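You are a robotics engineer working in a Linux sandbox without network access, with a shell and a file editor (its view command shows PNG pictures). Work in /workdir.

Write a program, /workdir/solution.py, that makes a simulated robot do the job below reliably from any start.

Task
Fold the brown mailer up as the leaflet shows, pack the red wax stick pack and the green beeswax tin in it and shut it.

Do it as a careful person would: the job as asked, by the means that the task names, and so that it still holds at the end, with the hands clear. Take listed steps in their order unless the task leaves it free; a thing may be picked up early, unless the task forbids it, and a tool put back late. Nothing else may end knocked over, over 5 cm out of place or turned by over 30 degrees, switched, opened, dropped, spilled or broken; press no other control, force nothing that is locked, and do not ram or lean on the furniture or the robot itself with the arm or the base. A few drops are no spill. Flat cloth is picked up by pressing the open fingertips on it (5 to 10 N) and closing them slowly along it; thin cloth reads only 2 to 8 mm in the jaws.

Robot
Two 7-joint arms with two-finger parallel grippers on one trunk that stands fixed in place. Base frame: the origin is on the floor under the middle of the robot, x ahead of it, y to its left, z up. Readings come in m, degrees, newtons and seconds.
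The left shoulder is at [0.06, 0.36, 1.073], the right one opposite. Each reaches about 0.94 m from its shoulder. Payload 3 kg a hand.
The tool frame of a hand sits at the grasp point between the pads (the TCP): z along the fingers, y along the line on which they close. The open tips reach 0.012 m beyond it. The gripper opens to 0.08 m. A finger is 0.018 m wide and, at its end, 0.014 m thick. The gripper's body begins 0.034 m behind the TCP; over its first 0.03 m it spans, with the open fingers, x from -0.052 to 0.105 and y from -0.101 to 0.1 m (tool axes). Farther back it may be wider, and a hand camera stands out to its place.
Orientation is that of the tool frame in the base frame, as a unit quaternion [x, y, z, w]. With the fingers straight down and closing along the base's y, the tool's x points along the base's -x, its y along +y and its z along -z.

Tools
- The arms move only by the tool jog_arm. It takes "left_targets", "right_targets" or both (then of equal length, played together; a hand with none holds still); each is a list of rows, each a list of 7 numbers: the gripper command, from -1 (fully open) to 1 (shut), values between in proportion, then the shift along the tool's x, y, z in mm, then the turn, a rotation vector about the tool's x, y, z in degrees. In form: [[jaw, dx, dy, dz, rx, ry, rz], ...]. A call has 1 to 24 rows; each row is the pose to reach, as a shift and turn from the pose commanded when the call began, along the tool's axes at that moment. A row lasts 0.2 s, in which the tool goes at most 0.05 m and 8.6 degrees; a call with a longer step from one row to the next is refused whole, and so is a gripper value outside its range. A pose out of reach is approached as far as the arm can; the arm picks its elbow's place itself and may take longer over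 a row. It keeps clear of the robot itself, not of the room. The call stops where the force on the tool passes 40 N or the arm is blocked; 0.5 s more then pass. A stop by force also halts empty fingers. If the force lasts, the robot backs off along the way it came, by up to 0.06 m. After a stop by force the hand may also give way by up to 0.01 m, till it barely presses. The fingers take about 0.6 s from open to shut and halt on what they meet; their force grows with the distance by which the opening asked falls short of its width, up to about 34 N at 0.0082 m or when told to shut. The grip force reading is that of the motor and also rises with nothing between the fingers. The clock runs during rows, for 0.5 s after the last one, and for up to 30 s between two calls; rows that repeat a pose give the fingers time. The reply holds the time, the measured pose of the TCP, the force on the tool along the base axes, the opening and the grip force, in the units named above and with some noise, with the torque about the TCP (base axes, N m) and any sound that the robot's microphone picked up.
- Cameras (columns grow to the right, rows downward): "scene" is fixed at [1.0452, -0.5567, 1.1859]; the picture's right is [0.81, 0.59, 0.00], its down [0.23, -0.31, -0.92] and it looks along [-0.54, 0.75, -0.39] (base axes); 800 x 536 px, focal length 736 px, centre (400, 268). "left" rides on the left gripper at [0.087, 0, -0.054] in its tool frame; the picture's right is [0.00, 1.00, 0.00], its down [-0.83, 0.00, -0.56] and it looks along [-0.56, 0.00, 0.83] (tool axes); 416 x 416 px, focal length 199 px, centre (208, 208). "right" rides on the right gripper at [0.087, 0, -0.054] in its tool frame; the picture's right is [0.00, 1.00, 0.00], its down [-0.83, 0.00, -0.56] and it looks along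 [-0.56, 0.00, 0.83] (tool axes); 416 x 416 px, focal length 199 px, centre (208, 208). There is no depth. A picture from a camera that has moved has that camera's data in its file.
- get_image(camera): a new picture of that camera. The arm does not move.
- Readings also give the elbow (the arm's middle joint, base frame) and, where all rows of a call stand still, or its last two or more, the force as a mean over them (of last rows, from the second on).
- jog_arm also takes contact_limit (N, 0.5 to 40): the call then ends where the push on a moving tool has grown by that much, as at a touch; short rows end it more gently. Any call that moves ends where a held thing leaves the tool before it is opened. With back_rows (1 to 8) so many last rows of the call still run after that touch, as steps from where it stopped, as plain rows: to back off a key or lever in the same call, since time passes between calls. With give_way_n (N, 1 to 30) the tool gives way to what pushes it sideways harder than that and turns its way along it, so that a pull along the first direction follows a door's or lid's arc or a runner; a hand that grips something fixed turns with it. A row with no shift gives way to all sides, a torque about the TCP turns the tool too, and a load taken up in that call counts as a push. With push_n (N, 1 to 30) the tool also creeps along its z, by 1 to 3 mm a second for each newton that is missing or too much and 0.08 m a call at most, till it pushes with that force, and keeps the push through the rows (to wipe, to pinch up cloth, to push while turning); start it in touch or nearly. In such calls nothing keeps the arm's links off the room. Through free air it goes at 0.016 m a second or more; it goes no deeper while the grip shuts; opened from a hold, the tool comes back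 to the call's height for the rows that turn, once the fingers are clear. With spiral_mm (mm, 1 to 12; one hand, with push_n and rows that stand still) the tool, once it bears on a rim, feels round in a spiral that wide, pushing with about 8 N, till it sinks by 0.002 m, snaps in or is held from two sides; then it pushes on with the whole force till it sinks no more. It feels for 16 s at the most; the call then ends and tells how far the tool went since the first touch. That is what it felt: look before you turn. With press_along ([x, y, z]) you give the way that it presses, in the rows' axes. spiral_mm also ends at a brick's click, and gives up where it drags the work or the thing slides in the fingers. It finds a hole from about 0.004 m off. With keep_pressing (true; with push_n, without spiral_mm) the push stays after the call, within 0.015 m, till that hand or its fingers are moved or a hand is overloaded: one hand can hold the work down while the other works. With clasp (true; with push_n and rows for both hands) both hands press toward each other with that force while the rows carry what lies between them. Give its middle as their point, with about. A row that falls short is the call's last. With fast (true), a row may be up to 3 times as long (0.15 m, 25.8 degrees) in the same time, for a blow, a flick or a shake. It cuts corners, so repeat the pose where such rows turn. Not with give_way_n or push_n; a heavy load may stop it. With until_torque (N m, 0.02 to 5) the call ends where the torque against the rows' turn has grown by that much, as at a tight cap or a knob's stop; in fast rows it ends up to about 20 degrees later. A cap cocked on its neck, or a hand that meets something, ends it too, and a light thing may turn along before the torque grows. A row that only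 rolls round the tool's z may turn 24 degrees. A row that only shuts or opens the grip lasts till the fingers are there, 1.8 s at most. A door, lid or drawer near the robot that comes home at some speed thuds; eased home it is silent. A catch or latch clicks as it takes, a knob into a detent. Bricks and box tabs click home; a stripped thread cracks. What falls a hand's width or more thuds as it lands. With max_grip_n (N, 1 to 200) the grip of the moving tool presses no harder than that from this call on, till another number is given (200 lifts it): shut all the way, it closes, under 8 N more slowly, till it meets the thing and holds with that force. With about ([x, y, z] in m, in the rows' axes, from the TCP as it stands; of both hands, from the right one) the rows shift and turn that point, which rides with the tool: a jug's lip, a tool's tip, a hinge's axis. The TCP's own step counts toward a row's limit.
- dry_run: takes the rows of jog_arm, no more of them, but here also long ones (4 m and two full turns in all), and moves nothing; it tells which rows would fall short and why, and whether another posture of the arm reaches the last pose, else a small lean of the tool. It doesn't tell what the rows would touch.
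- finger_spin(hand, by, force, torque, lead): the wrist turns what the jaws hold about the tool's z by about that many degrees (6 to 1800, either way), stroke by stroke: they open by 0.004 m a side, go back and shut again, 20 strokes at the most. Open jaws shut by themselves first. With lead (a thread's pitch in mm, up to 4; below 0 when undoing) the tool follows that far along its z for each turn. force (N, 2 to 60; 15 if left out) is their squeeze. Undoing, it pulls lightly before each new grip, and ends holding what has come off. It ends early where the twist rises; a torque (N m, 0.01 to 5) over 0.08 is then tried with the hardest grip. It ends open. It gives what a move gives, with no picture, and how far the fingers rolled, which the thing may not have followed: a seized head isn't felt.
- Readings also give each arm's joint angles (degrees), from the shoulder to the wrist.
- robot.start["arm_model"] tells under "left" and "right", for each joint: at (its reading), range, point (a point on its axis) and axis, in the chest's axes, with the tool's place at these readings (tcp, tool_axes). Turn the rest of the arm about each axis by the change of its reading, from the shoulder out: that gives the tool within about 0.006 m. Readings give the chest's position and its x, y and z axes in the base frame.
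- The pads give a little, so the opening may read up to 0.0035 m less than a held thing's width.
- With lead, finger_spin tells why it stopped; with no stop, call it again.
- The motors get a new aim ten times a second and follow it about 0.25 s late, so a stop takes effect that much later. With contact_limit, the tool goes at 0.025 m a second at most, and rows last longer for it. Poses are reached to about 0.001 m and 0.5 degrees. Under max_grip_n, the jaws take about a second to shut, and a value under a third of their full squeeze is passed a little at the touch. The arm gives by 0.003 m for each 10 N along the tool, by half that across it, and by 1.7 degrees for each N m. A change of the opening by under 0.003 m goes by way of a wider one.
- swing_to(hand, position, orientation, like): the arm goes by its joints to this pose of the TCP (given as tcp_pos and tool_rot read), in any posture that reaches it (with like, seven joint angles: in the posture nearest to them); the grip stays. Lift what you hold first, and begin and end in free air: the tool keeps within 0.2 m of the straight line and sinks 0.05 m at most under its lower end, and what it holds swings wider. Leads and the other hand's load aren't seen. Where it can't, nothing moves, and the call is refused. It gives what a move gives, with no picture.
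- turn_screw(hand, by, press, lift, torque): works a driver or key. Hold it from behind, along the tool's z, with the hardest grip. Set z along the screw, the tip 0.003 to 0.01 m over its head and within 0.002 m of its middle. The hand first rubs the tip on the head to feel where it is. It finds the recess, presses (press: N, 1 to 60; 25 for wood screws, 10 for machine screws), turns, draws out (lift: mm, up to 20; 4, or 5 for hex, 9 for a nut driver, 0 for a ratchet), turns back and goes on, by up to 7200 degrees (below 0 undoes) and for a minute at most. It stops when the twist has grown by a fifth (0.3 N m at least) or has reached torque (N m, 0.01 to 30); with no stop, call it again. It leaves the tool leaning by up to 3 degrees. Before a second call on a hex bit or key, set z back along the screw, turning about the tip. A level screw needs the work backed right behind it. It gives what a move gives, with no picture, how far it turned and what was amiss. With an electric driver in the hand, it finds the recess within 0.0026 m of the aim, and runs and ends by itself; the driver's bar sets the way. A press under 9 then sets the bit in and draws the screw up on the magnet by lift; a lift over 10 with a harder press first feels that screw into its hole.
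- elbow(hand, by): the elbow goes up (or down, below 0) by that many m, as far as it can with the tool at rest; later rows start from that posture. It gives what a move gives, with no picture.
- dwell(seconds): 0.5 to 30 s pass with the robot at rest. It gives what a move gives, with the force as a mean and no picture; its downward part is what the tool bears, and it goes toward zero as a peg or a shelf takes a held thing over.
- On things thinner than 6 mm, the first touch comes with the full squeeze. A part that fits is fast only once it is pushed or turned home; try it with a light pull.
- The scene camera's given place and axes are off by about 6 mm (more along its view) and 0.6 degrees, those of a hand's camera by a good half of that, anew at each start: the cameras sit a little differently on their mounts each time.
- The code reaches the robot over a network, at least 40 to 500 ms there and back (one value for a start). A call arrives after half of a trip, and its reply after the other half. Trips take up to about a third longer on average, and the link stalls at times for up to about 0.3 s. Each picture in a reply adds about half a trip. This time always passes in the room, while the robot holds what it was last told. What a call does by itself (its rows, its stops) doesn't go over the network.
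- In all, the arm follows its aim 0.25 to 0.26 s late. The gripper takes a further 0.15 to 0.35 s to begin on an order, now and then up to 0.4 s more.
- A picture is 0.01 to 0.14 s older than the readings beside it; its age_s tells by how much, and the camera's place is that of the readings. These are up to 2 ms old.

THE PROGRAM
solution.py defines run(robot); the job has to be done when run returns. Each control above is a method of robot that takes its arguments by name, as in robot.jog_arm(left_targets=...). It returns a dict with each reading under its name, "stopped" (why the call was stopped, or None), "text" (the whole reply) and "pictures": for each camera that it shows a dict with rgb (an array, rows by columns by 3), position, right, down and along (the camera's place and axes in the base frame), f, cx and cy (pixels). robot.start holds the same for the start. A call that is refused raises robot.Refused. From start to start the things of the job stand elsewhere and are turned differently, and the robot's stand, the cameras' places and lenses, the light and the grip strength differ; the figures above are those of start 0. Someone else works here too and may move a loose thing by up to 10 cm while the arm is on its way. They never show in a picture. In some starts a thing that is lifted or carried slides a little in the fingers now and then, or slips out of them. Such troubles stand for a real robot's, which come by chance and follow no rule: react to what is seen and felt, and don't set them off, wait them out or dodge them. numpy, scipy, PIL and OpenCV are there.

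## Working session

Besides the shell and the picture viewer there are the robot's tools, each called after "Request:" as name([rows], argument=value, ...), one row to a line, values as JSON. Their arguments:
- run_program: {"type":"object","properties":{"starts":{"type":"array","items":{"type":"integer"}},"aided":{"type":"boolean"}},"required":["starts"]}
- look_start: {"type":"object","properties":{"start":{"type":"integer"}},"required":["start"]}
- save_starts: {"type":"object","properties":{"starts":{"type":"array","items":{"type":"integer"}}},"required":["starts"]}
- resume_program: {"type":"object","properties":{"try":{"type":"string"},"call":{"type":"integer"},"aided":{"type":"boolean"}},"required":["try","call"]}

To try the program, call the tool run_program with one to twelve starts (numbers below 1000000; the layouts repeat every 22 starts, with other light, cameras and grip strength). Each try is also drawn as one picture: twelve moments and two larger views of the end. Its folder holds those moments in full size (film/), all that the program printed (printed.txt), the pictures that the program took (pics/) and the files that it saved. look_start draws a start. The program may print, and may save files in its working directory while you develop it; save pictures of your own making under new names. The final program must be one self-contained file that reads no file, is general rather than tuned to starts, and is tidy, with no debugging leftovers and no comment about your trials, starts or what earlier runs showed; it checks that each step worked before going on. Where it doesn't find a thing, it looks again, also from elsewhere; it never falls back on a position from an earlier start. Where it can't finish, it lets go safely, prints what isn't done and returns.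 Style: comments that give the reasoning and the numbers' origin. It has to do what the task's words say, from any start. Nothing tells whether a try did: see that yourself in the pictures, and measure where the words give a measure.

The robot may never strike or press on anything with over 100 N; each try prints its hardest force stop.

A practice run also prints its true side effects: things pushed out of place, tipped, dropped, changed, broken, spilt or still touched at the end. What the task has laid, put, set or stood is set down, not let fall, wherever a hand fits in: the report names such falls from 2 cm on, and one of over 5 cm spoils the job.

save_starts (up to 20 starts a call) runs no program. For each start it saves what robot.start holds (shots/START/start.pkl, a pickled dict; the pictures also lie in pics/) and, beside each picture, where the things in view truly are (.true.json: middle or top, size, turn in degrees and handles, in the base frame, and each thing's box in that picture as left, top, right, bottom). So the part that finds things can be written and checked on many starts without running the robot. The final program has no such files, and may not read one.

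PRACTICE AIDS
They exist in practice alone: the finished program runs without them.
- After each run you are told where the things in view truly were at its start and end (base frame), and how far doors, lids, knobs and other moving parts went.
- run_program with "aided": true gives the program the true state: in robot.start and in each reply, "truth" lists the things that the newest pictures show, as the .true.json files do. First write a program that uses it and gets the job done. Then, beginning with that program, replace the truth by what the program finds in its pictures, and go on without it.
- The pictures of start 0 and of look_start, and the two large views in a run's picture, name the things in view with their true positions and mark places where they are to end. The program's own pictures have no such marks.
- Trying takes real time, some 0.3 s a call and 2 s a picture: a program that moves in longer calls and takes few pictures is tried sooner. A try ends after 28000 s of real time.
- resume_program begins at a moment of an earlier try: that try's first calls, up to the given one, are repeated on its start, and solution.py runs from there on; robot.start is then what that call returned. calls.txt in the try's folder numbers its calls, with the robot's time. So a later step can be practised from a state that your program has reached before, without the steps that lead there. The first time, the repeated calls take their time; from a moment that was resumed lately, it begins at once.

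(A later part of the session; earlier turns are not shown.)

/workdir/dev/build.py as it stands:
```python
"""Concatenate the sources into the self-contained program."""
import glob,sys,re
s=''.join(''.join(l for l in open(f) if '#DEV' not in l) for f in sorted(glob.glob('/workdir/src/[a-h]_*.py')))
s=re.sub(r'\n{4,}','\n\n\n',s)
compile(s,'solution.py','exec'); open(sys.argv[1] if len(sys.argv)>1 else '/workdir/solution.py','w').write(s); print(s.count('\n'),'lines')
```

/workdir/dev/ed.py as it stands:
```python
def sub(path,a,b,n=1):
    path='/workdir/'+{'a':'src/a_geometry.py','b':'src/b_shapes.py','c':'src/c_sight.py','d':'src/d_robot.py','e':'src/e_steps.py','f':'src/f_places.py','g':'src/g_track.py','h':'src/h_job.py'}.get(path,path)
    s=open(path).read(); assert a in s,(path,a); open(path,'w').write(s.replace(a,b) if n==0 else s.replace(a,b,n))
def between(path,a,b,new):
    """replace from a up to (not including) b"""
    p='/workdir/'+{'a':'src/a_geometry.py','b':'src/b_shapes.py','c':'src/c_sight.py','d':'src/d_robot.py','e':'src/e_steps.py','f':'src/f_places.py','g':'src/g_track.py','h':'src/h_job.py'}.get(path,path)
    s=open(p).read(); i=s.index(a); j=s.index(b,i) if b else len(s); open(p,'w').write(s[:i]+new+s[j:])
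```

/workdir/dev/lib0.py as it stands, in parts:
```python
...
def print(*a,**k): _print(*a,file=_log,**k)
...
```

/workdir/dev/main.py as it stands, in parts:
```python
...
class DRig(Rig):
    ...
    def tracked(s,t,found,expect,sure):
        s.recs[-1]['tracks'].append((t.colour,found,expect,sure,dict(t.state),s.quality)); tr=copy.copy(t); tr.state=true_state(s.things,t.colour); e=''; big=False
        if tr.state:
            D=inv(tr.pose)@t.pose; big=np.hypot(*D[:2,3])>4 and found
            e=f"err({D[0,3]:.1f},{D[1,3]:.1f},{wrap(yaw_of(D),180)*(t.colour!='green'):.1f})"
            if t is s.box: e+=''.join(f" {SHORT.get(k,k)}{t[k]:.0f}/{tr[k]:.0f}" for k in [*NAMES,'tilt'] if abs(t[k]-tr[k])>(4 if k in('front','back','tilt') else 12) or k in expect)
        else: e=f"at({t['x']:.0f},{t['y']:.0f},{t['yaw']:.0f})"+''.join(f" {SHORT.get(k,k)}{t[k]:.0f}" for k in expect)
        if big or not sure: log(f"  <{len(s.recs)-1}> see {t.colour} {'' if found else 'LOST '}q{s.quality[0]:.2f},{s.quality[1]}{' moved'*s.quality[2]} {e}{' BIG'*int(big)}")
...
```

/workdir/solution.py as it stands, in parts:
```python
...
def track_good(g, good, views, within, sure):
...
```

```bash
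cd /workdir; cat src/g_track.py src/b_shapes.py
```

```text
from f_places import *  #DEV


# ---------------------------------------------------------------------------------------------
# Keeping track of the things
# ---------------------------------------------------------------------------------------------

def hide(g, views, thing):
    """Tell the views what may stand in front of a thing."""
    others = [in_hand(g) if t is g.held else t for t in (g.box, *g.goods) if t is not thing]
    for v in views:
        v.blocks = [b for t in others for b in t.blocks()] + g.fixed[:1]


def evidence(g, view):
    """For each pixel, how much it speaks for (> 0) or against card being there, in square mm.

    Brown counts only in front of the table, since the room has brown furniture."""
    eye, (rows, columns) = view.pose()[:3, 3], view.size
    rays = grid(np.arange(1.5, columns, 4), np.arange(1.5, rows, 4), view.f).swapaxes(0, 1) - (*view.centre, 0)
    rays, distance = unit(rays @ view.pose()[:3, :3].T), np.linalg.norm(g.box.pose[:3, 3] - eye)
    rays = rays * np.minimum((eye[2] - TABLE) / np.maximum(-rays[..., 2:], 1e-3), distance + 400)
    on_top = (np.abs(apply(inv(g.table), eye + rays)) < (*TABLE_HALF - 8, 1)).all(-1)
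    on_top &= ~crossed([(F, half + 10) for F, half in g.fixed[:1]], eye, rays.reshape(-1, 3)).reshape(on_top.shape)
    free, on_top = (cv2.resize(a.astype(np.float32), (columns, rows)) > .9 for a in (view.visible(eye + rays)[1], on_top))
    view.maps['trust'] = np.where(on_top, 1, .4)
    return np.clip(3 * (view.maps['brown'] - .5), -1, on_top) * free * (distance / view.f) ** 2


def best_angle(box, views, votes, key, likely, span):
    """Set a crease to the angle in span at which the silhouette agrees best.

    The silhouette often fits a range of angles, so leaving the likely one costs 10 square mm a degree, 300 at most."""
    def slabs_at(a):
        box.state[key] = a
        return list(box.slabs().values())

    seen = box[key]
    moving = [not np.allclose(a[0], b[0]) for a, b in zip(slabs_at(0), slabs_at(10))]
    votes = [vote * (1 - v.mask(s for s, m in zip(slabs_at(0), moving) if not m)) for v, vote in zip(views, votes)]

    def merit(a):
        slabs = list(itertools.compress(slabs_at(a), moving))
        return sum(vote[v.mask(slabs) > 0].sum() for v, vote in zip(views, votes)) - 10 * min(abs(a - likely), 30)

    box.state[key] = max((likely, seen, *np.linspace(*span, int(np.ptp(span) / 9) + 2)), key=merit)


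def agreement(box, views, votes):
    """What speaks for the mailer's silhouette, and what against it."""
    covered = np.concatenate([vote[v.mask(box.slabs().values()) > 0] for v, vote in zip(views, votes)])
    return np.maximum(covered, 0).sum(), np.maximum(-covered, 0).sum()


def fit_mailer(box, views, reaches, learn=None):
    """Creases that were bent may shift by some degrees; the others hardly."""
    creases = {k: 4 if abs(box[k]) > 8 else 1.5 for k in box.slabs() if k not in ('base', *box.latched)}
    return fit(box, views, dict(x=10, y=10, yaw=4) | creases | ({'tilt': 5} if box['tilt'] > 8 else {}), reaches, learn)


def seek_mailer(box, views):
    """Find the mailer, folded as it is, within 130 mm and 45 degrees of where it was."""
    points = np.vstack([apply(inv(box.pose) @ F, np.c_[p, np.zeros(len(p))]) for F, outline, _ in box.slabs().values()
                        for p in [(rim(outline, 12)[0] - np.mean(outline, 0)) * .85 + np.mean(outline, 0)]])
    points[:, 2] = 2 + 20 * np.round(points[:, 2] / 20)
    box.put_at(search(views, 'brown', points, np.ones(len(points)), box['yaw'] + np.arange(-45, 46, 5), 6, box.pose[:2, 3], 130, agreed)[1])


def track_mailer(g, views, expect, sure):
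    """expect: the angles that the last step was to leave. They are weighed against those before it."""
    box, votes, found = g.box, [evidence(g, v) for v in views], []
    before = box.state
    for moved in (False, True):
        for wish in (expect, {})[not expect:]:
            box.state = before | wish
            if moved:
                seek_mailer(box, views)
            fit_mailer(box, views, (16, 10, 6, 4))
            # In doubt the step has worked: 150 square mm is a sixteenth of an ear.
            found.append((np.subtract(*agreement(box, views, votes)) + 150 * bool(wish), box.state))
        box.state = dict(max(found, key=lambda f: f[0])[1])
        for key, a in expect.items():
            best_angle(box, views, votes, key, a, (before.get(key, 0), a))
        if 'front' not in expect and 20 < before.get('front', 0) < 76:
            best_angle(box, views, votes, 'front', before['front'], (30, 80))  # it is seen against card from most sides
        share, count = fit_mailer(box, views, (6, 4, 3))
        g.quality = share, count, moved  #DEV
        if share > .8 and count > 150:
            fit_mailer(box, views, (3, 3), g.cameras)
        if share > (.85 if sure else .7) and count > 80:
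            return True
    return share > .55 and count > 50 and not sure


def track_good(g, good, views, within, sure):
    spread = dict(x=12, y=12, **({'yaw': 10} if good.colour == 'red' else {}))
    yaws = good['yaw'] + np.arange(-90, 90, 10) if good.colour == 'red' else [good['yaw']]
    before, found = good.state, []
    for moved in (False, True):
        good.state = dict(before)
        if moved:
            good.put_at(search(views, good.colour, *pattern_of(good, 4, 12), yaws, 4, good.pose[:2, 3], within, agreed)[1])
        found.append((*fit(good, views, spread, (12, 8, 5, 3, 3)), good.state))
        if found[0][0] > .8 and found[0][1] > 30:
            break
    share, count, good.state = max(found, key=lambda f: f[0] * f[1])
    g.quality = share, count, moved  #DEV
    return share > .75 and count > 30 if sure else share > .5 and count > 18


def track(g, thing, views, expect={}, within=140, sure=False):
    """Bring a thing's state up to date; if the views don't show it well, leave that as it was and give False.

    sure asks for a better fit, for views that weren't aimed at the thing."""
    before = dict(thing.state)
    hide(g, views, thing)
    found = track_mailer(g, views, expect, sure) if thing is g.box else track_good(g, thing, views, within, sure)
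    g.tracked(thing, found, expect, sure)  #DEV
    if not found:
        thing.state = before
    return found


def slid(g, views):
    """How far the good that is held sits from where it should, toward the hand's camera."""
    good = in_hand(g)
    hide(g, views, g.held)
    share, _ = fit(good, views, dict(x=8, y=8, z=3), (12, 8, 5, 3))
    g.quality = share, good['x'], good['y'], good['z']  #DEV
    return (g.grasp[1][0, :2] @ (good['x'], good['y'])) * (share > .5)


def balance(g, views):
    """Measure the cameras' colour casts on the bare table."""
    top = apply(g.table, grid(*(np.arange(30 - h, h - 30, 8) for h in TABLE_HALF)))
    for v in views:
        v.blocks = [(F, half + 12) for F, half in g.box.blocks() + g.fixed[:3]]
    for camera in g.cameras.values():
        camera.balance(np.vstack([v.colours(top) for v in views if v.camera is camera]), 50)
    for v in views:
        v.develop()


def locate_all(g, views):
    """Find the flat blank, and by it the cameras' errors; then the leaflet, the table and the goods."""
    for v in views:
        v.blocks = []
    if g.table is None:
        g.box.put_at(search(views, 'brown', *pattern_of(g.box, 6, 24), range(-180, 180, 5), 6)[1])
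    fit(g.box, views, dict(x=30, y=30, yaw=10), (30, 20, 14, 9, 6, 4, 4), g.cameras)
    leaflet = find_leaflet(views)[1]
    g.table = find_table(views, leaflet, [g.box])
    g.fixed = fence(leaflet, g.table)
    g.leaflet = leaflet  #DEV
    balance(g, views)
    for good in g.goods:
        if not track(g, good, views):
            good.put_at(g.table)
            track(g, good, views, within=450)
from a_geometry import *  #DEV


# ---------------------------------------------------------------------------------------------
# Shapes of the things, as measured in pictures of them
# ---------------------------------------------------------------------------------------------

def rectangle(half_width, length, far_half_width=None):
    far = far_half_width or half_width
    return [(-half_width, 0), (half_width, 0), (far, length), (-far, length)]


TABLE_HALF = A([305, 285])
LEAFLET_SLOPE = 73
EAR = [(3.5, 0), (59, 0), (59, 22), (43.5, 47), (3.5, 47)]  # (along its crease, out from it)
WING = [(3, 0), (93, 0), (78, 38), (63, 51), (53, 51), (32, 43), (10, 28)]
TUCK = [(-71.5, 0), (71.5, 0), (71.5, 32), (65, 47.5), (49.5, 54), (-49.5, 54), (-65, 47.5), (-71.5, 32)]


class Thing:
    """A thing made of convex slabs, placed by the numbers in `state` (missing ones are 0)."""

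    def __init__(self, name, x=0.0, y=0.0, yaw=0.0):
        self.name = name
        self.state = dict(x=x, y=y, yaw=yaw)
        self.ground = T((0, 0, TABLE))  # the frame in which x, y and yaw count
        self.missed = False  # whether the last look before a step failed to show it

    def __getitem__(self, key):
        return self.state.get(key, 0.0)

    @property
    def pose(self):
        return self.ground @ T((self['x'], self['y'], 0), rot_z(self['yaw']))

    @property
    def shape(self):
        return {k: a for k, a in self.state.items() if k not in ('x', 'y', 'yaw')}

    def put_at(self, M):
        self.state.update(x=M[0, 3], y=M[1, 3], yaw=yaw_of(M))

    def blocks(self):
        """A block (frame, half sizes) round each slab."""
        out = []
        for F, outline, thickness in self.slabs().values():
            lo, hi = np.min(outline, 0), np.max(outline, 0)
            out.append((F @ T((*(lo + hi) / 2, 0)), A([*(hi - lo) / 2, thickness / 2])))
        return out


class Mailer(Thing):
    colour = 'brown'
    latched = ()  # the creases that a latched side wall holds square

    def latch(self, m):
        creases = ('outer', m), ('top', m), ('inner', m), ('ear', m, -1), ('ear', m, 1)
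        self.latched += creases
        self.state.update(dict.fromkeys(creases, 90))

    def slabs(self):
        """Each panel's frame lies on its crease, y across the panel and z toward its inner face."""
        out = {}

        def panel(name, parent, at, direction, outline):
            F = parent @ T((*at, 0), rot_z(direction) @ rot_x(self[name]))
            out[name] = F, outline, CARD
            return F

        # `tilt` raises the base about the back crease, as when the blank rests on its back wall.
        base = self.pose @ T((0, 51.5, CARD / 2), rot_x(-self['tilt'])) @ T((0, -51.5, 0))
        out['base'] = base @ T((0, -51.5, 0)), rectangle(88.3, 103), CARD
        front = panel('front', base, (0, -51.5), 180, rectangle(85, 60))
        back = panel('back', base @ T((0, 51.5, 0), rot_x(self['tilt'])), (0, 0), 0, rectangle(85, 60.8))
        lid = panel('lid', back, (0, 60.8), 0, rectangle(77, 99.7))
        panel('tuck', lid, (0, 99.7), 0, TUCK)
        for m in (-1, 1):
            for end, wall in ((-1, front), (1, back)):
                s = m * end
                panel(('ear', m, end), wall, (85 * s, 0), -90 * s, [(-s * a, b) for a, b in EAR])
            panel(('wing', m), lid, (77 * m, 0), -90 * m, [(-m * a, b) for a, b in WING])
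            outer = panel(('outer', m), base, (88.3 * m, 0), -90 * m, rectangle(53, 61.1))
            top = panel(('top', m), outer, (0, 61.1), 0, rectangle(50, 6.7))
            panel(('inner', m), top, (0, 6.7), 0, rectangle(48, 58, 45.5))
        return out


class Good(Thing):
    """A flat item; `z` is the height of its underside over the table."""

    def __init__(self, name, colour, outline, height, width):
        super().__init__(name)
        self.colour, self.outline, self.height, self.width = colour, outline, height, width

    def slabs(self):
        return {'body': (self.pose @ T((0, 0, self['z'] + self.height / 2)), self.outline, self.height)}

    def blocks(self):
        (F, half), = super().blocks()
        if self.colour == 'red':
            return [(F, half)]
        return [(F @ T(R=rot_z(a)), half * (1, .414, 1)) for a in (0, 45, 90, 135)]  # together an octagon


def make_goods():
    circle = [(26.5 * cd(a), 26.5 * sd(a)) for a in range(0, 360, 20)]
    return (Good('the wax stick pack', 'red', [(-45, -22), (45, -22), (45, 22), (-45, 22)], 17, 44),
            Good('the beeswax tin', 'green', circle, 18, 54))
```

```bash
cd /workdir/dev; python3 - <<'E'
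from ed import *
sub('g','def track_good(g, good, views','def track_good(good, views')
sub('g','else track_good(g, thing, views','else track_good(thing, views')
sub('g','''    g.quality = share, count, moved  #DEV
    return share > .75''','''    good.quality = share, count, moved  #DEV
    return share > .75''')
sub('g','''    g.tracked(thing''','''    if thing is not g.box: g.quality = thing.quality  #DEV
    g.tracked(thing''')
E
cd ..; grep -n "track_good" dev/*.py src/*.py; python3 dev/build.py; python3 dev/lint.py; python3 -c "import solution; print('ok')"; cp solution.py /tmp/solution_097.py; rm -rf /tmp/src_bak_097; cp -r src /tmp/src_bak_097
```

```text
src/g_track.py:95:def track_good(good, views, within, sure):
src/g_track.py:117:    found = track_mailer(g, views, expect, sure) if thing is g.box else track_good(thing, views, within, sure)
2520 lines
unused local newtons in press
unused local seconds in dwell
g. attrs never set: {'real'}
longest line 153
ok
```

Request:
run_program(starts=[3014,3015,3018,3020,3022,3023,3026,3028,3030,3033,3035,3016])

```text
start 3014: the program ran to its end; ended at 885 s after 595 calls; force stops 0; side effects: none; picture: runs/097_start3014/film.png
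truly, at the start (base frame, m): brown mailer middle [0.61, -0.049, 0.741], turned -45.0 degrees; red wax stick pack middle [0.448, 0.198, 0.748], turned 38.0 degrees; brown mailer inside top [0.613, -0.046, 0.743], turned -45.0 degrees; green beeswax tin middle [0.338, 0.104, 0.749], turned 146.0 degrees; brown mailer right front ear middle [0.629, -0.182, 0.741], turned to -0.0 degrees (shut 90.0, open 0.0); brown mailer left inner wall middle [0.479, 0.083, 0.741], turned to -0.0 degrees (shut 90.0, open 0.0); brown mailer right wall top middle [0.718, -0.157, 0.741], turned to -0.0 degrees (shut 90.0, open 0.0); brown mailer right inner wall middle [0.741, -0.18, 0.741], turned to -0.0 degrees (shut 90.0, open 0.0); brown mailer right outer wall middle [0.694, -0.133, 0.741], turned to -0.0 degrees (shut 90.0, open 0.0); brown mailer front wall middle [0.552, -0.107, 0.741], turned to 0.0 degrees (shut 90.0, open 0.0); brown mailer left wall top middle [0.502, 0.059, 0.741], turned to -0.0 degrees (shut 90.0, open 0.0); brown mailer left back ear middle [0.591, 0.084, 0.741], turned to 0.0 degrees (shut 90.0, open 0.0); brown mailer left lid wing middle [0.655, 0.136, 0.741], turned to 0.0 degrees (shut 90.0, open 0.0); brown mailer left outer wall middle [0.526, 0.035, 0.741], turned to -0.0 degrees (shut 90.0, open 0.0); mailer leaflet middle [0.804, 0.27, 0.887], turned -43.0 degrees; brown mailer right back ear middle [0.743, -0.068, 0.741], turned to 0.0 degrees (shut 90.0, open 0.0)
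truly, at the end (base frame, m): brown mailer middle [0.588, -0.041, 0.741], turned -80.0 degrees; brown mailer right wall top middle [0.603, -0.125, 0.802], turned to 91.1 degrees (shut 90.0, open 0.0); brown mailer right outer wall middle [0.604, -0.128, 0.772], turned to 89.5 degrees (shut 90.0, open 0.0); brown mailer right inner wall middle [0.603, -0.121, 0.773], turned to 88.2 degrees (shut 90.0, open 0.0); brown mailer right lid wing middle [0.603, -0.113, 0.778], turned to 100.5 degrees (shut 90.0, open 0.0); brown mailer front wall middle [0.537, -0.051, 0.772], turned to 89.4 degrees (shut 90.0, open 0.0); brown mailer left wall top middle [0.572, 0.043, 0.802], turned to 93.3 degrees (shut 90.0, open 0.0); brown mailer lid middle [0.588, -0.041, 0.8], turned to 91.6 degrees (shut 90.0, open 0.0); brown mailer left outer wall middle [0.572, 0.046, 0.772], turned to 89.6 degrees (shut 90.0, open 0.0); brown mailer left inner wall middle [0.573, 0.039, 0.772], turned to 86.0 degrees (shut 90.0, open 0.0); brown mailer left lid wing middle [0.576, 0.031, 0.778], turned to 99.8 degrees (shut 90.0, open 0.0); mailer leaflet middle [0.804, 0.27, 0.887], turned -43.0 degrees
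truly, parts that move: brown mailer right front ear turns from 90 (shut) to 0 (open) degrees: -0 at the start, -26.7 to 160 on the way, 89.4 at the end; brown mailer left inner wall turns from 90 (shut) to 0 (open) degrees: -0 at the start, -0 to 137.8 on the way, 86 at the end; brown mailer right wall top turns from 90 (shut) to 0 (open) degrees: -0 at the start, -1 to 94 on the way, 91.1 at the end; brown mailer right inner wall turns from 90 (shut) to 0 (open) degrees: -0 at the start, -0 to 137.5 on the way, 88.2 at the end; brown mailer right outer wall turns from 90 (shut) to 0 (open) degrees: -0 at the start, -0.4 to 90.5 on the way, 89.5 at the end; brown mailer front wall turns from 90 (shut) to 0 (open) degrees: 0 at the start, 0 to 147.8 on the way, 89.4 at the end; brown mailer left wall top turns from 90 (shut) to 0 (open) degrees: -0 at the start, -1 to 94.8 on the way, 93.3 at the end; brown mailer left back ear turns from 90 (shut) to 0 (open) degrees: 0 at the start, -27.8 to 156.6 on the way, 89.4 at the end
Trouble: the wax stick pack is not where it was

start 3015: the program ran to its end; ended at 1067 s after 595 calls; force stops 0; side effects: none; picture: runs/097_start3015/film.png
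truly, at the start (base frame, m): brown mailer middle [0.573, -0.139, 0.741], turned -96.0 degrees; red wax stick pack middle [0.559, 0.112, 0.748], turned 13.0 degrees; brown mailer inside top [0.577, -0.139, 0.743], turned -96.0 degrees; green beeswax tin middle [0.748, 0.023, 0.749], turned -171.0 degrees; brown mailer right back ear middle [0.643, -0.254, 0.741], turned to 0.0 degrees (shut 90.0, open 0.0); brown mailer right outer wall middle [0.561, -0.257, 0.741], turned to -0.0 degrees (shut 90.0, open 0.0); brown mailer right wall top middle [0.558, -0.291, 0.741], turned to -0.0 degrees (shut 90.0, open 0.0); brown mailer right inner wall middle [0.554, -0.323, 0.741], turned to -0.0 degrees (shut 90.0, open 0.0); brown mailer right lid wing middle [0.725, -0.254, 0.741], turned to 0.0 degrees (shut 90.0, open 0.0); brown mailer back wall middle [0.655, -0.147, 0.741], turned to -0.0 degrees (shut 90.0, open 0.0); brown mailer right front ear middle [0.482, -0.237, 0.741], turned to -0.0 degrees (shut 90.0, open 0.0); brown mailer left inner wall middle [0.592, 0.046, 0.741], turned to -0.0 degrees (shut 90.0, open 0.0); brown mailer lid middle [0.735, -0.155, 0.741], turned to -0.0 degrees (shut 90.0, open 0.0); brown mailer front wall middle [0.492, -0.13, 0.741], turned to 0.0 degrees (shut 90.0, open 0.0); brown mailer left wall top middle [0.589, 0.013, 0.741], turned to -0.0 degrees (shut 90.0, open 0.0); brown mailer left outer wall middle [0.585, -0.02, 0.741], turned to -0.0 degrees (shut 90.0, open 0.0)
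truly, at the end (base frame, m): brown mailer middle [0.595, -0.06, 0.741], turned -84.0 degrees; brown mailer right wall top middle [0.603, -0.145, 0.802], turned to 91.1 degrees (shut 90.0, open 0.0); brown mailer right outer wall middle [0.604, -0.149, 0.772], turned to 89.5 degrees (shut 90.0, open 0.0); brown mailer right inner wall middle [0.603, -0.141, 0.773], turned to 88.2 degrees (shut 90.0, open 0.0); brown mailer front wall middle [0.543, -0.066, 0.772], turned to 89.7 degrees (shut 90.0, open 0.0); brown mailer lid middle [0.595, -0.06, 0.8], turned to 91.8 degrees (shut 90.0, open 0.0); brown mailer left wall top middle [0.586, 0.024, 0.802], turned to 93.5 degrees (shut 90.0, open 0.0); brown mailer left outer wall middle [0.586, 0.028, 0.772], turned to 89.6 degrees (shut 90.0, open 0.0); brown mailer left inner wall middle [0.587, 0.021, 0.772], turned to 85.8 degrees (shut 90.0, open 0.0)
truly, parts that move: brown mailer right back ear turns from 90 (shut) to 0 (open) degrees: 0 at the start, -30.3 to 157.7 on the way, 89.4 at the end; brown mailer right outer wall turns from 90 (shut) to 0 (open) degrees: -0 at the start, -0.1 to 90.5 on the way, 89.5 at the end; brown mailer right wall top turns from 90 (shut) to 0 (open) degrees: -0 at the start, -0.9 to 93.7 on the way, 91.1 at the end; brown mailer right inner wall turns from 90 (shut) to 0 (open) degrees: -0 at the start, -0 to 137.2 on the way, 88.2 at the end; brown mailer right lid wing turns from 90 (shut) to 0 (open) degrees: 0 at the start, 0 to 172 on the way, 98.8 at the end; brown mailer back wall turns from 90 (shut) to 0 (open) degrees: -0 at the start, -0.1 to 149 on the way, 90.8 at the end; brown mailer right front ear turns from 90 (shut) to 0 (open) degrees: -0 at the start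, -29.6 to 161.5 on the way, 89.4 at the end; brown mailer left inner wall turns from 90 (shut) to 0 (open) degrees: -0 at the start, -0 to 136.6 on the way, 85.8 at the end

start 3018: the program ran to its end; ended at 920 s after 596 calls; force stops 0; side effects: none; picture: runs/097_start3018/film.png
truly, at the start (base frame, m): brown mailer middle [0.639, -0.034, 0.741], turned -29.0 degrees; red wax stick pack middle [0.46, 0.215, 0.748], turned 25.0 degrees; brown mailer inside top [0.641, -0.03, 0.743], turned -29.0 degrees; green beeswax tin middle [0.568, 0.247, 0.749], turned -150.0 degrees; brown mailer left front ear middle [0.506, -0.052, 0.741], turned to -0.0 degrees (shut 90.0, open 0.0); brown mailer front wall middle [0.599, -0.105, 0.741], turned to 0.0 degrees (shut 90.0, open 0.0); brown mailer left outer wall middle [0.535, 0.024, 0.741], turned to -0.0 degrees (shut 90.0, open 0.0); brown mailer right front ear middle [0.694, -0.157, 0.741], turned to -0.0 degrees (shut 90.0, open 0.0); brown mailer left wall top middle [0.506, 0.04, 0.741], turned to -0.0 degrees (shut 90.0, open 0.0); brown mailer left inner wall middle [0.477, 0.056, 0.741], turned to -0.0 degrees (shut 90.0, open 0.0); brown mailer left lid wing middle [0.631, 0.156, 0.741], turned to 0.0 degrees (shut 90.0, open 0.0); brown mailer right outer wall middle [0.743, -0.092, 0.741], turned to -0.0 degrees (shut 90.0, open 0.0); brown mailer left back ear middle [0.584, 0.089, 0.741], turned to 0.0 degrees (shut 90.0, open 0.0); brown mailer back wall middle [0.679, 0.038, 0.741], turned to -0.0 degrees (shut 90.0, open 0.0); brown mailer right wall top middle [0.773, -0.108, 0.741], turned to -0.0 degrees (shut 90.0, open 0.0); brown mailer tuck flap middle [0.755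, 0.175, 0.741], turned to -0.0 degrees (shut 90.0, open 0.0)
truly, at the end (base frame, m): brown mailer left wall top middle [0.594, 0.133, 0.802], turned to 92.1 degrees (shut 90.0, open 0.0); brown mailer left outer wall middle [0.593, 0.136, 0.772], turned to 89.5 degrees (shut 90.0, open 0.0); brown mailer left inner wall middle [0.595, 0.129, 0.773], turned to 87.2 degrees (shut 90.0, open 0.0); brown mailer left lid wing middle [0.599, 0.122, 0.778], turned to 98.7 degrees (shut 90.0, open 0.0); brown mailer lid middle [0.617, 0.051, 0.8], turned to 92.3 degrees (shut 90.0, open 0.0); brown mailer front wall middle [0.566, 0.038, 0.772], turned to 90.1 degrees (shut 90.0, open 0.0); brown mailer right wall top middle [0.637, -0.032, 0.803], turned to 85.3 degrees (shut 90.0, open 0.0)
truly, parts that move: brown mailer left front ear turns from 90 (shut) to 0 (open) degrees: -0 at the start, -30.3 to 163.8 on the way, 89.4 at the end; brown mailer front wall turns from 90 (shut) to 0 (open) degrees: 0 at the start, 0 to 149.2 on the way, 90.1 at the end; brown mailer left outer wall turns from 90 (shut) to 0 (open) degrees: -0 at the start, -0.1 to 90.5 on the way, 89.5 at the end; brown mailer right front ear turns from 90 (shut) to 0 (open) degrees: -0 at the start, -30.3 to 162.2 on the way, 89.4 at the end; brown mailer left wall top turns from 90 (shut) to 0 (open) degrees: -0 at the start, -0.9 to 94 on the way, 92.1 at the end; brown mailer left inner wall turns from 90 (shut) to 0 (open) degrees: -0 at the start, -0 to 138.4 on the way, 87.2 at the end; brown mailer left lid wing turns from 90 (shut) to 0 (open) degrees: 0 at the start, 0 to 172 on the way, 98.7 at the end; brown mailer right outer wall turns from 90 (shut) to 0 (open) degrees: -0 at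 the start, -0.2 to 90.5 on the way, 89.6 at the end

start 3020: the program ran to its end; ended at 892 s after 579 calls; force stops 1, the hardest at 40 N; side effects: none; picture: runs/097_start3020/film.png
truly, at the start (base frame, m): brown mailer middle [0.555, -0.023, 0.741], turned -59.0 degrees; red wax stick pack middle [0.342, 0.098, 0.748], turned -3.0 degrees; brown mailer inside top [0.558, -0.021, 0.743], turned -59.0 degrees; green beeswax tin middle [0.581, 0.214, 0.749], turned -33.0 degrees; brown mailer right inner wall middle [0.65, -0.182, 0.741], turned to -0.0 degrees (shut 90.0, open 0.0); brown mailer right wall top middle [0.633, -0.154, 0.741], turned to -0.0 degrees (shut 90.0, open 0.0); brown mailer right front ear middle [0.541, -0.156, 0.741], turned to -0.0 degrees (shut 90.0, open 0.0); brown mailer right outer wall middle [0.616, -0.125, 0.741], turned to -0.0 degrees (shut 90.0, open 0.0); mailer leaflet middle [0.764, 0.24, 0.887], turned -40.0 degrees; brown mailer right back ear middle [0.679, -0.074, 0.741], turned to 0.0 degrees (shut 90.0, open 0.0); brown mailer front wall middle [0.485, -0.065, 0.741], turned to 0.0 degrees (shut 90.0, open 0.0); brown mailer left inner wall middle [0.46, 0.137, 0.741], turned to -0.0 degrees (shut 90.0, open 0.0); brown mailer left back ear middle [0.569, 0.111, 0.741], turned to 0.0 degrees (shut 90.0, open 0.0); brown mailer left lid wing middle [0.644, 0.146, 0.741], turned to 0.0 degrees (shut 90.0, open 0.0); brown mailer back wall middle [0.625, 0.019, 0.741], turned to -0.0 degrees (shut 90.0, open 0.0); brown mailer left wall top middle [0.477, 0.109, 0.741], turned to -0.0 degrees (shut 90.0, open 0.0)
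truly, at the end (base frame, m): brown mailer middle [0.576, -0.106, 0.741], turned -80.0 degrees; brown mailer right wall top middle [0.591, -0.19, 0.803], turned to 87.9 degrees (shut 90.0, open 0.0); brown mailer right outer wall middle [0.591, -0.193, 0.772], turned to 89.5 degrees (shut 90.0, open 0.0); brown mailer right inner wall middle [0.59, -0.186, 0.773], turned to 91.5 degrees (shut 90.0, open 0.0); brown mailer front wall middle [0.524, -0.115, 0.772], turned to 89.2 degrees (shut 90.0, open 0.0); brown mailer tuck flap middle [0.527, -0.115, 0.771], turned to 88.2 degrees (shut 90.0, open 0.0); brown mailer lid middle [0.576, -0.106, 0.8], turned to 91.4 degrees (shut 90.0, open 0.0); mailer leaflet middle [0.764, 0.24, 0.887], turned -40.0 degrees; brown mailer back wall middle [0.626, -0.097, 0.772], turned to 91.2 degrees (shut 90.0, open 0.0); brown mailer left wall top middle [0.561, -0.022, 0.803], turned to 85.8 degrees (shut 90.0, open 0.0); brown mailer left front ear middle [0.532, -0.027, 0.771], turned to 89.4 degrees (shut 90.0, open 0.0); brown mailer left lid wing middle [0.564, -0.034, 0.778], turned to 99.7 degrees (shut 90.0, open 0.0); brown mailer left inner wall middle [0.561, -0.026, 0.773], turned to 93.5 degrees (shut 90.0, open 0.0); brown mailer left outer wall middle [0.56, -0.019, 0.772], turned to 89.6 degrees (shut 90.0, open 0.0)
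truly, parts that move: brown mailer right inner wall turns from 90 (shut) to 0 (open) degrees: -0 at the start, -0 to 136.9 on the way, 91.5 at the end; brown mailer right wall top turns from 90 (shut) to 0 (open) degrees: -0 at the start, -1 to 90.7 on the way, 87.9 at the end; brown mailer right front ear turns from 90 (shut) to 0 (open) degrees: -0 at the start, -27 to 160.9 on the way, 89.4 at the end; brown mailer right outer wall turns from 90 (shut) to 0 (open) degrees: -0 at the start, -0.1 to 90.5 on the way, 89.5 at the end; brown mailer right back ear turns from 90 (shut) to 0 (open) degrees: 0 at the start, -38.4 to 160.1 on the way, 89.4 at the end; brown mailer front wall turns from 90 (shut) to 0 (open) degrees: 0 at the start, 0 to 147.9 on the way, 89.2 at the end; brown mailer left inner wall turns from 90 (shut) to 0 (open) degrees: -0 at the start, -0 to 136.7 on the way, 93.5 at the end; brown mailer left back ear turns from 90 (shut) to 0 (open) degrees: 0 at the start, -38.4 to 157.7 on the way, 89.4 at the end
Trouble: the mailer is out of reach

start 3022: the program ran to its end; ended at 861 s after 552 calls; force stops 0; side effects: none; picture: runs/097_start3022/film.png
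truly, at the start (base frame, m): brown mailer middle [0.617, -0.09, 0.741], turned -39.0 degrees; red wax stick pack middle [0.55, 0.174, 0.748], turned 171.0 degrees; brown mailer inside top [0.62, -0.087, 0.743], turned -39.0 degrees; green beeswax tin middle [0.438, 0.13, 0.749], turned 3.0 degrees; brown mailer right front ear middle [0.649, -0.221, 0.741], turned to -0.0 degrees (shut 90.0, open 0.0); brown mailer front wall middle [0.565, -0.153, 0.741], turned to 0.0 degrees (shut 90.0, open 0.0); brown mailer right outer wall middle [0.709, -0.166, 0.741], turned to -0.0 degrees (shut 90.0, open 0.0); brown mailer right wall top middle [0.735, -0.187, 0.741], turned to -0.0 degrees (shut 90.0, open 0.0); brown mailer right inner wall middle [0.761, -0.208, 0.741], turned to -0.0 degrees (shut 90.0, open 0.0); brown mailer left inner wall middle [0.474, 0.028, 0.741], turned to -0.0 degrees (shut 90.0, open 0.0); brown mailer left lid wing middle [0.644, 0.098, 0.741], turned to 0.0 degrees (shut 90.0, open 0.0); brown mailer left back ear middle [0.585, 0.04, 0.741], turned to 0.0 degrees (shut 90.0, open 0.0); brown mailer left front ear middle [0.483, -0.084, 0.741], turned to -0.0 degrees (shut 90.0, open 0.0); brown mailer left wall top middle [0.499, 0.007, 0.741], turned to -0.0 degrees (shut 90.0, open 0.0); brown mailer right back ear middle [0.752, -0.096, 0.741], turned to 0.0 degrees (shut 90.0, open 0.0); brown mailer left outer wall middle [0.525, -0.015, 0.741], turned to -0.0 degrees (shut 90.0, open 0.0)
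truly, at the end (base frame, m): brown mailer middle [0.599, -0.028, 0.741], turned -69.0 degrees; brown mailer right wall top middle [0.628, -0.108, 0.802], turned to 93.1 degrees (shut 90.0, open 0.0); brown mailer left wall top middle [0.569, 0.052, 0.803], turned to 89.7 degrees (shut 90.0, open 0.0); brown mailer right outer wall middle [0.63, -0.111, 0.772], turned to 89.6 degrees (shut 90.0, open 0.0); brown mailer right inner wall middle [0.627, -0.104, 0.772], turned to 86.2 degrees (shut 90.0, open 0.0); brown mailer left outer wall middle [0.568, 0.055, 0.772], turned to 89.5 degrees (shut 90.0, open 0.0); brown mailer front wall middle [0.55, -0.046, 0.772], turned to 89.2 degrees (shut 90.0, open 0.0); brown mailer left front ear middle [0.541, 0.042, 0.771], turned to 89.4 degrees (shut 90.0, open 0.0); brown mailer tuck flap middle [0.553, -0.045, 0.771], turned to 88.2 degrees (shut 90.0, open 0.0); brown mailer left inner wall middle [0.57, 0.049, 0.773], turned to 89.6 degrees (shut 90.0, open 0.0); brown mailer left lid wing middle [0.574, 0.041, 0.778], turned to 99.8 degrees (shut 90.0, open 0.0); brown mailer lid middle [0.599, -0.028, 0.8], turned to 91.4 degrees (shut 90.0, open 0.0)
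truly, parts that move: brown mailer right front ear turns from 90 (shut) to 0 (open) degrees: -0 at the start, -28.6 to 160.4 on the way, 89.4 at the end; brown mailer front wall turns from 90 (shut) to 0 (open) degrees: 0 at the start, 0 to 148.8 on the way, 89.2 at the end; brown mailer right outer wall turns from 90 (shut) to 0 (open) degrees: -0 at the start, -0.8 to 90.5 on the way, 89.6 at the end; brown mailer right wall top turns from 90 (shut) to 0 (open) degrees: -0 at the start, -0.9 to 94.2 on the way, 93.1 at the end; brown mailer right inner wall turns from 90 (shut) to 0 (open) degrees: -0 at the start, -0 to 138.1 on the way, 86.2 at the end; brown mailer left inner wall turns from 90 (shut) to 0 (open) degrees: -0 at the start, -0 to 138.2 on the way, 89.6 at the end; brown mailer left lid wing turns from 90 (shut) to 0 (open) degrees: 0 at the start, 0 to 171.2 on the way, 99.8 at the end; brown mailer left back ear turns from 90 (shut) to 0 (open) degrees: 0 at the start, -34.6 to 155.8 on the way, 89.4 at the end

start 3023: the program ran to its end; ended at 921 s after 557 calls; force stops 1, the hardest at 40 N; side effects: none; picture: runs/097_start3023/film.png
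truly, at the start (base frame, m): brown mailer middle [0.627, -0.113, 0.741], turned -40.0 degrees; red wax stick pack middle [0.672, 0.199, 0.748], turned -142.0 degrees; brown mailer inside top [0.629, -0.11, 0.743], turned -40.0 degrees; green beeswax tin middle [0.492, 0.111, 0.749], turned 91.0 degrees; brown mailer front wall middle [0.574, -0.176, 0.741], turned to -0.0 degrees (shut 90.0, open 0.0); brown mailer right front ear middle [0.657, -0.244, 0.741], turned to -0.0 degrees (shut 90.0, open 0.0); brown mailer left front ear middle [0.492, -0.106, 0.741], turned to -0.0 degrees (shut 90.0, open 0.0); brown mailer right outer wall middle [0.718, -0.19, 0.741], turned to -0.0 degrees (shut 90.0, open 0.0); brown mailer right wall top middle [0.744, -0.212, 0.741], turned to -0.0 degrees (shut 90.0, open 0.0); brown mailer right inner wall middle [0.769, -0.233, 0.741], turned to -0.0 degrees (shut 90.0, open 0.0); brown mailer left outer wall middle [0.535, -0.037, 0.741], turned to -0.0 degrees (shut 90.0, open 0.0); mailer leaflet middle [0.87, 0.22, 0.887], turned -47.0 degrees; brown mailer back wall middle [0.679, -0.05, 0.741], turned to -0.0 degrees (shut 90.0, open 0.0); brown mailer left lid wing middle [0.655, 0.075, 0.741], turned to 0.0 degrees (shut 90.0, open 0.0); brown mailer right back ear middle [0.761, -0.121, 0.741], turned to 0.0 degrees (shut 90.0, open 0.0); brown mailer left wall top middle [0.509, -0.015, 0.741], turned to -0.0 degrees (shut 90.0, open 0.0)
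truly, at the end (base frame, m): brown mailer middle [0.6, -0.013, 0.741], turned -71.0 degrees; brown mailer left wall top middle [0.572, 0.067, 0.803], turned to 90.2 degrees (shut 90.0, open 0.0); brown mailer right wall top middle [0.628, -0.093, 0.802], turned to 92.8 degrees (shut 90.0, open 0.0); brown mailer left front ear middle [0.544, 0.058, 0.771], turned to 89.4 degrees (shut 90.0, open 0.0); brown mailer left outer wall middle [0.571, 0.071, 0.772], turned to 89.5 degrees (shut 90.0, open 0.0); brown mailer left inner wall middle [0.573, 0.064, 0.773], turned to 89.1 degrees (shut 90.0, open 0.0); brown mailer left lid wing middle [0.577, 0.056, 0.778], turned to 100.4 degrees (shut 90.0, open 0.0); brown mailer right outer wall middle [0.629, -0.097, 0.772], turned to 89.6 degrees (shut 90.0, open 0.0); brown mailer right inner wall middle [0.627, -0.09, 0.773], turned to 86.5 degrees (shut 90.0, open 0.0); brown mailer front wall middle [0.551, -0.03, 0.772], turned to 89.2 degrees (shut 90.0, open 0.0); brown mailer tuck flap middle [0.554, -0.029, 0.771], turned to 88.2 degrees (shut 90.0, open 0.0); brown mailer lid middle [0.6, -0.013, 0.8], turned to 91.4 degrees (shut 90.0, open 0.0)
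truly, parts that move: brown mailer front wall turns from 90 (shut) to 0 (open) degrees: -0 at the start, -0 to 150.3 on the way, 89.2 at the end; brown mailer right front ear turns from 90 (shut) to 0 (open) degrees: -0 at the start, -34.8 to 162.3 on the way, 89.4 at the end; brown mailer left front ear turns from 90 (shut) to 0 (open) degrees: -0 at the start, -34.8 to 164.3 on the way, 89.4 at the end; brown mailer right outer wall turns from 90 (shut) to 0 (open) degrees: -0 at the start, -0.7 to 90.5 on the way, 89.6 at the end; brown mailer right wall top turns from 90 (shut) to 0 (open) degrees: -0 at the start, -0.9 to 94.2 on the way, 92.8 at the end; brown mailer right inner wall turns from 90 (shut) to 0 (open) degrees: -0 at the start, -0 to 136.5 on the way, 86.5 at the end; brown mailer left outer wall turns from 90 (shut) to 0 (open) degrees: -0 at the start, -0.1 to 90.5 on the way, 89.5 at the end; brown mailer back wall turns from 90 (shut) to 0 (open) degrees: -0 at the start, -0 to 152.6 on the way, 91.2 at the end

start 3026: the program ran to its end; ended at 953 s after 534 calls; force stops 0; side effects: none; picture: runs/097_start3026/film.png
truly, at the start (base frame, m): brown mailer middle [0.603, -0.088, 0.741], turned -35.0 degrees; red wax stick pack middle [0.49, 0.168, 0.748], turned 160.0 degrees; brown mailer inside top [0.605, -0.085, 0.743], turned -35.0 degrees; green beeswax tin middle [0.326, 0.015, 0.749], turned 10.0 degrees; mailer leaflet middle [0.855, 0.163, 0.887], turned -44.0 degrees; brown mailer front wall middle [0.556, -0.155, 0.741], turned to 0.0 degrees (shut 90.0, open 0.0); brown mailer right front ear middle [0.644, -0.216, 0.741], turned to -0.0 degrees (shut 90.0, open 0.0); brown mailer left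 lid wing middle [0.616, 0.102, 0.741], turned to 0.0 degrees (shut 90.0, open 0.0); brown mailer left front ear middle [0.469, -0.091, 0.741], turned to -0.0 degrees (shut 90.0, open 0.0); brown mailer tuck flap middle [0.742, 0.107, 0.741], turned to -0.0 degrees (shut 90.0, open 0.0); brown mailer right outer wall middle [0.7, -0.157, 0.741], turned to -0.0 degrees (shut 90.0, open 0.0); brown mailer lid middle [0.697, 0.044, 0.741], turned to -0.0 degrees (shut 90.0, open 0.0); brown mailer right wall top middle [0.728, -0.177, 0.741], turned to -0.0 degrees (shut 90.0, open 0.0); brown mailer left back ear middle [0.562, 0.04, 0.741], turned to 0.0 degrees (shut 90.0, open 0.0); brown mailer right inner wall middle [0.755, -0.196, 0.741], turned to -0.0 degrees (shut 90.0, open 0.0); brown mailer left outer wall middle [0.506, -0.019, 0.741], turned to -0.0 degrees (shut 90.0, open 0.0)
truly, at the end (base frame, m): brown mailer middle [0.584, -0.075, 0.741], turned -70.0 degrees; brown mailer right wall top middle [0.613, -0.156, 0.803], turned to 88.4 degrees (shut 90.0, open 0.0); brown mailer right outer wall middle [0.614, -0.159, 0.772], turned to 89.5 degrees (shut 90.0, open 0.0); brown mailer right inner wall middle [0.612, -0.152, 0.773], turned to 91.0 degrees (shut 90.0, open 0.0); brown mailer front wall middle [0.535, -0.093, 0.772], turned to 89.2 degrees (shut 90.0, open 0.0); brown mailer lid middle [0.585, -0.075, 0.8], turned to 91.4 degrees (shut 90.0, open 0.0); brown mailer left wall top middle [0.555, 0.005, 0.802], turned to 92.5 degrees (shut 90.0, open 0.0); brown mailer back wall middle [0.632, -0.058, 0.772], turned to 91.2 degrees (shut 90.0, open 0.0); brown mailer left outer wall middle [0.554, 0.008, 0.772], turned to 89.6 degrees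 (shut 90.0, open 0.0); brown mailer left lid wing middle [0.561, -0.006, 0.778], turned to 100.9 degrees (shut 90.0, open 0.0)
truly, parts that move: brown mailer front wall turns from 90 (shut) to 0 (open) degrees: 0 at the start, 0 to 148.4 on the way, 89.2 at the end; brown mailer right front ear turns from 90 (shut) to 0 (open) degrees: -0 at the start, -27.8 to 162.2 on the way, 89.4 at the end; brown mailer left lid wing turns from 90 (shut) to 0 (open) degrees: 0 at the start, 0 to 172 on the way, 100.9 at the end; brown mailer left front ear turns from 90 (shut) to 0 (open) degrees: -0 at the start, -27.8 to 162.2 on the way, 89.4 at the end; brown mailer tuck flap turns from 90 (shut) to 0 (open) degrees: -0 at the start, -0 to 115.6 on the way, 88.1 at the end; brown mailer right outer wall turns from 90 (shut) to 0 (open) degrees: -0 at the start, -0.8 to 90.5 on the way, 89.5 at the end; brown mailer lid turns from 90 (shut) to 0 (open) degrees: -0 at the start, -2.5 to 91.5 on the way, 91.4 at the end; brown mailer right wall top turns from 90 (shut) to 0 (open) degrees: -0 at the start, -1 to 91.8 on the way, 88.4 at the end
Trouble: the mailer is out of reach

start 3028: the program ran to its end; ended at 846 s after 538 calls; force stops 0; side effects: none; picture: runs/097_start3028/film.png
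truly, at the start (base frame, m): brown mailer middle [0.472, -0.136, 0.741], turned -105.0 degrees; red wax stick pack middle [0.666, 0.086, 0.748], turned 42.0 degrees; brown mailer inside top [0.475, -0.137, 0.743], turned -105.0 degrees; green beeswax tin middle [0.551, 0.126, 0.749], turned -138.0 degrees; brown mailer right lid wing middle [0.603, -0.274, 0.741], turned to 0.0 degrees (shut 90.0, open 0.0); brown mailer right back ear middle [0.521, -0.261, 0.741], turned to 0.0 degrees (shut 90.0, open 0.0); brown mailer lid middle [0.628, -0.179, 0.741], turned to -0.0 degrees (shut 90.0, open 0.0); thin shelf board middle [0.695, -0.501, 0.789], turned 0.0 degrees; brown mailer back wall middle [0.551, -0.158, 0.741], turned to -0.0 degrees (shut 90.0, open 0.0); brown mailer tuck flap middle [0.703, -0.198, 0.741], turned to -0.0 degrees (shut 90.0, open 0.0); brown mailer right wall top middle [0.432, -0.284, 0.741], turned to -0.0 degrees (shut 90.0, open 0.0); brown mailer left inner wall middle [0.52, 0.043, 0.741], turned to -0.0 degrees (shut 90.0, open 0.0); brown mailer right outer wall middle [0.441, -0.251, 0.741], turned to -0.0 degrees (shut 90.0, open 0.0); brown mailer right inner wall middle [0.423, -0.316, 0.741], turned to -0.0 degrees (shut 90.0, open 0.0); brown mailer left wall top middle [0.511, 0.011, 0.741], turned to -0.0 degrees (shut 90.0, open 0.0); thin shelf board middle [0.695, -0.543, 0.789], turned 0.0 degrees
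truly, at the end (base frame, m): brown mailer middle [0.565, -0.061, 0.741], turned -89.0 degrees; brown mailer right wall top middle [0.566, -0.146, 0.803], turned to 86.0 degrees (shut 90.0, open 0.0); brown mailer right outer wall middle [0.566, -0.149, 0.772], turned to 89.6 degrees (shut 90.0, open 0.0); brown mailer right inner wall middle [0.566, -0.142, 0.773], turned to 93.3 degrees (shut 90.0, open 0.0); brown mailer front wall middle [0.513, -0.061, 0.772], turned to 89.2 degrees (shut 90.0, open 0.0); brown mailer lid middle [0.565, -0.061, 0.8], turned to 91.4 degrees (shut 90.0, open 0.0); thin shelf board middle [0.695, -0.501, 0.789], turned 0.0 degrees; brown mailer left wall top middle [0.564, 0.024, 0.803], turned to 86.4 degrees (shut 90.0, open 0.0); thin shelf board middle [0.695, -0.543, 0.789], turned 0.0 degrees; brown mailer left outer wall middle [0.564, 0.028, 0.772], turned to 89.6 degrees (shut 90.0, open 0.0); brown mailer back wall middle [0.616, -0.06, 0.772], turned to 91.2 degrees (shut 90.0, open 0.0); brown mailer left inner wall middle [0.564, 0.021, 0.773], turned to 92.9 degrees (shut 90.0, open 0.0); brown mailer left lid wing middle [0.565, 0.013, 0.778], turned to 99.4 degrees (shut 90.0, open 0.0); thin shelf board middle [0.695, -0.585, 0.789], turned 0.0 degrees
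truly, parts that move: brown mailer right lid wing turns from 90 (shut) to 0 (open) degrees: 0 at the start, 0 to 172 on the way, 100.4 at the end; brown mailer right back ear turns from 90 (shut) to 0 (open) degrees: 0 at the start, -27.9 to 157.3 on the way, 89.4 at the end; brown mailer lid turns from 90 (shut) to 0 (open) degrees: -0 at the start, -2.7 to 91.5 on the way, 91.4 at the end; brown mailer back wall turns from 90 (shut) to 0 (open) degrees: -0 at the start, -0.1 to 148.3 on the way, 91.2 at the end; brown mailer tuck flap turns from 90 (shut) to 0 (open) degrees: -0 at the start, -0 to 115.6 on the way, 88.2 at the end; brown mailer right wall top turns from 90 (shut) to 0 (open) degrees: -0 at the start, -1 to 90.6 on the way, 86 at the end; brown mailer left inner wall turns from 90 (shut) to 0 (open) degrees: -0 at the start, -0 to 136.2 on the way, 92.9 at the end; brown mailer right outer wall turns from 90 (shut) to 0 (open) degrees: -0 at the start, -0.2 to 90.5 on the way, 89.6 at the end

start 3030: the program ran to its end; ended at 867 s after 544 calls; force stops 0; side effects: none; picture: runs/097_start3030/film.png
truly, at the start (base frame, m): brown mailer middle [0.532, -0.045, 0.741], turned -43.0 degrees; red wax stick pack middle [0.471, 0.191, 0.748], turned 27.0 degrees; brown mailer inside top [0.534, -0.042, 0.743], turned -43.0 degrees; green beeswax tin middle [0.334, 0.148, 0.749], turned -48.0 degrees; mailer leaflet middle [0.778, 0.236, 0.887], turned -47.0 degrees; brown mailer right inner wall middle [0.668, -0.171, 0.741], turned to -0.0 degrees (shut 90.0, open 0.0); brown mailer right wall top middle [0.644, -0.149, 0.741], turned to -0.0 degrees (shut 90.0, open 0.0); brown mailer right outer wall middle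 [0.619, -0.126, 0.741], turned to -0.0 degrees (shut 90.0, open 0.0); brown mailer right front ear middle [0.556, -0.177, 0.741], turned to -0.0 degrees (shut 90.0, open 0.0); brown mailer right back ear middle [0.665, -0.059, 0.741], turned to 0.0 degrees (shut 90.0, open 0.0); brown mailer front wall middle [0.476, -0.105, 0.741], turned to 0.0 degrees (shut 90.0, open 0.0); brown mailer left lid wing middle [0.569, 0.142, 0.741], turned to 0.0 degrees (shut 90.0, open 0.0); brown mailer tuck flap middle [0.693, 0.131, 0.741], turned to -0.0 degrees (shut 90.0, open 0.0); brown mailer back wall middle [0.587, 0.015, 0.741], turned to -0.0 degrees (shut 90.0, open 0.0); brown mailer right lid wing middle [0.715, 0.007, 0.741], turned to 0.0 degrees (shut 90.0, open 0.0); brown mailer lid middle [0.642, 0.074, 0.741], turned to -0.0 degrees (shut 90.0, open 0.0)
truly, at the end (base frame, m): brown mailer middle [0.55, -0.029, 0.741], turned -70.0 degrees; brown mailer right wall top middle [0.579, -0.109, 0.803], turned to 88.6 degrees (shut 90.0, open 0.0); brown mailer right outer wall middle [0.58, -0.112, 0.772], turned to 89.5 degrees (shut 90.0, open 0.0); brown mailer left wall top middle [0.521, 0.051, 0.803], turned to 90.0 degrees (shut 90.0, open 0.0); brown mailer right inner wall middle [0.578, -0.105, 0.773], turned to 90.7 degrees (shut 90.0, open 0.0); brown mailer left outer wall middle [0.52, 0.055, 0.772], turned to 89.5 degrees (shut 90.0, open 0.0); brown mailer front wall middle [0.501, -0.046, 0.772], turned to 89.2 degrees (shut 90.0, open 0.0); brown mailer tuck flap middle [0.504, -0.045, 0.771], turned to 88.2 degrees (shut 90.0, open 0.0); brown mailer left front ear middle [0.494, 0.041, 0.771], turned to 89.4 degrees (shut 90.0, open 0.0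); brown mailer left inner wall middle [0.522, 0.048, 0.773], turned to 89.4 degrees (shut 90.0, open 0.0); brown mailer left lid wing middle [0.526, 0.04, 0.778], turned to 100.2 degrees (shut 90.0, open 0.0); brown mailer lid middle [0.55, -0.029, 0.8], turned to 91.4 degrees (shut 90.0, open 0.0); mailer leaflet middle [0.778, 0.236, 0.887], turned -47.0 degrees
truly, parts that move: brown mailer right inner wall turns from 90 (shut) to 0 (open) degrees: -0 at the start, -0 to 138.5 on the way, 90.7 at the end; brown mailer right wall top turns from 90 (shut) to 0 (open) degrees: -0 at the start, -0.9 to 91.4 on the way, 88.6 at the end; brown mailer right outer wall turns from 90 (shut) to 0 (open) degrees: -0 at the start, -0.1 to 90.5 on the way, 89.5 at the end; brown mailer right front ear turns from 90 (shut) to 0 (open) degrees: -0 at the start, -27.8 to 161.9 on the way, 89.4 at the end; brown mailer right back ear turns from 90 (shut) to 0 (open) degrees: 0 at the start, -31.9 to 157.8 on the way, 89.4 at the end; brown mailer front wall turns from 90 (shut) to 0 (open) degrees: 0 at the start, 0 to 148.5 on the way, 89.2 at the end; brown mailer left lid wing turns from 90 (shut) to 0 (open) degrees: 0 at the start, 0 to 171.5 on the way, 100.2 at the end; brown mailer tuck flap turns from 90 (shut) to 0 (open) degrees: -0 at the start, -0 to 115.4 on the way, 88.2 at the end

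start 3033: the program ran to its end; ended at 305 s after 198 calls; force stops 0; side effects: none; picture: runs/097_start3033/film.png
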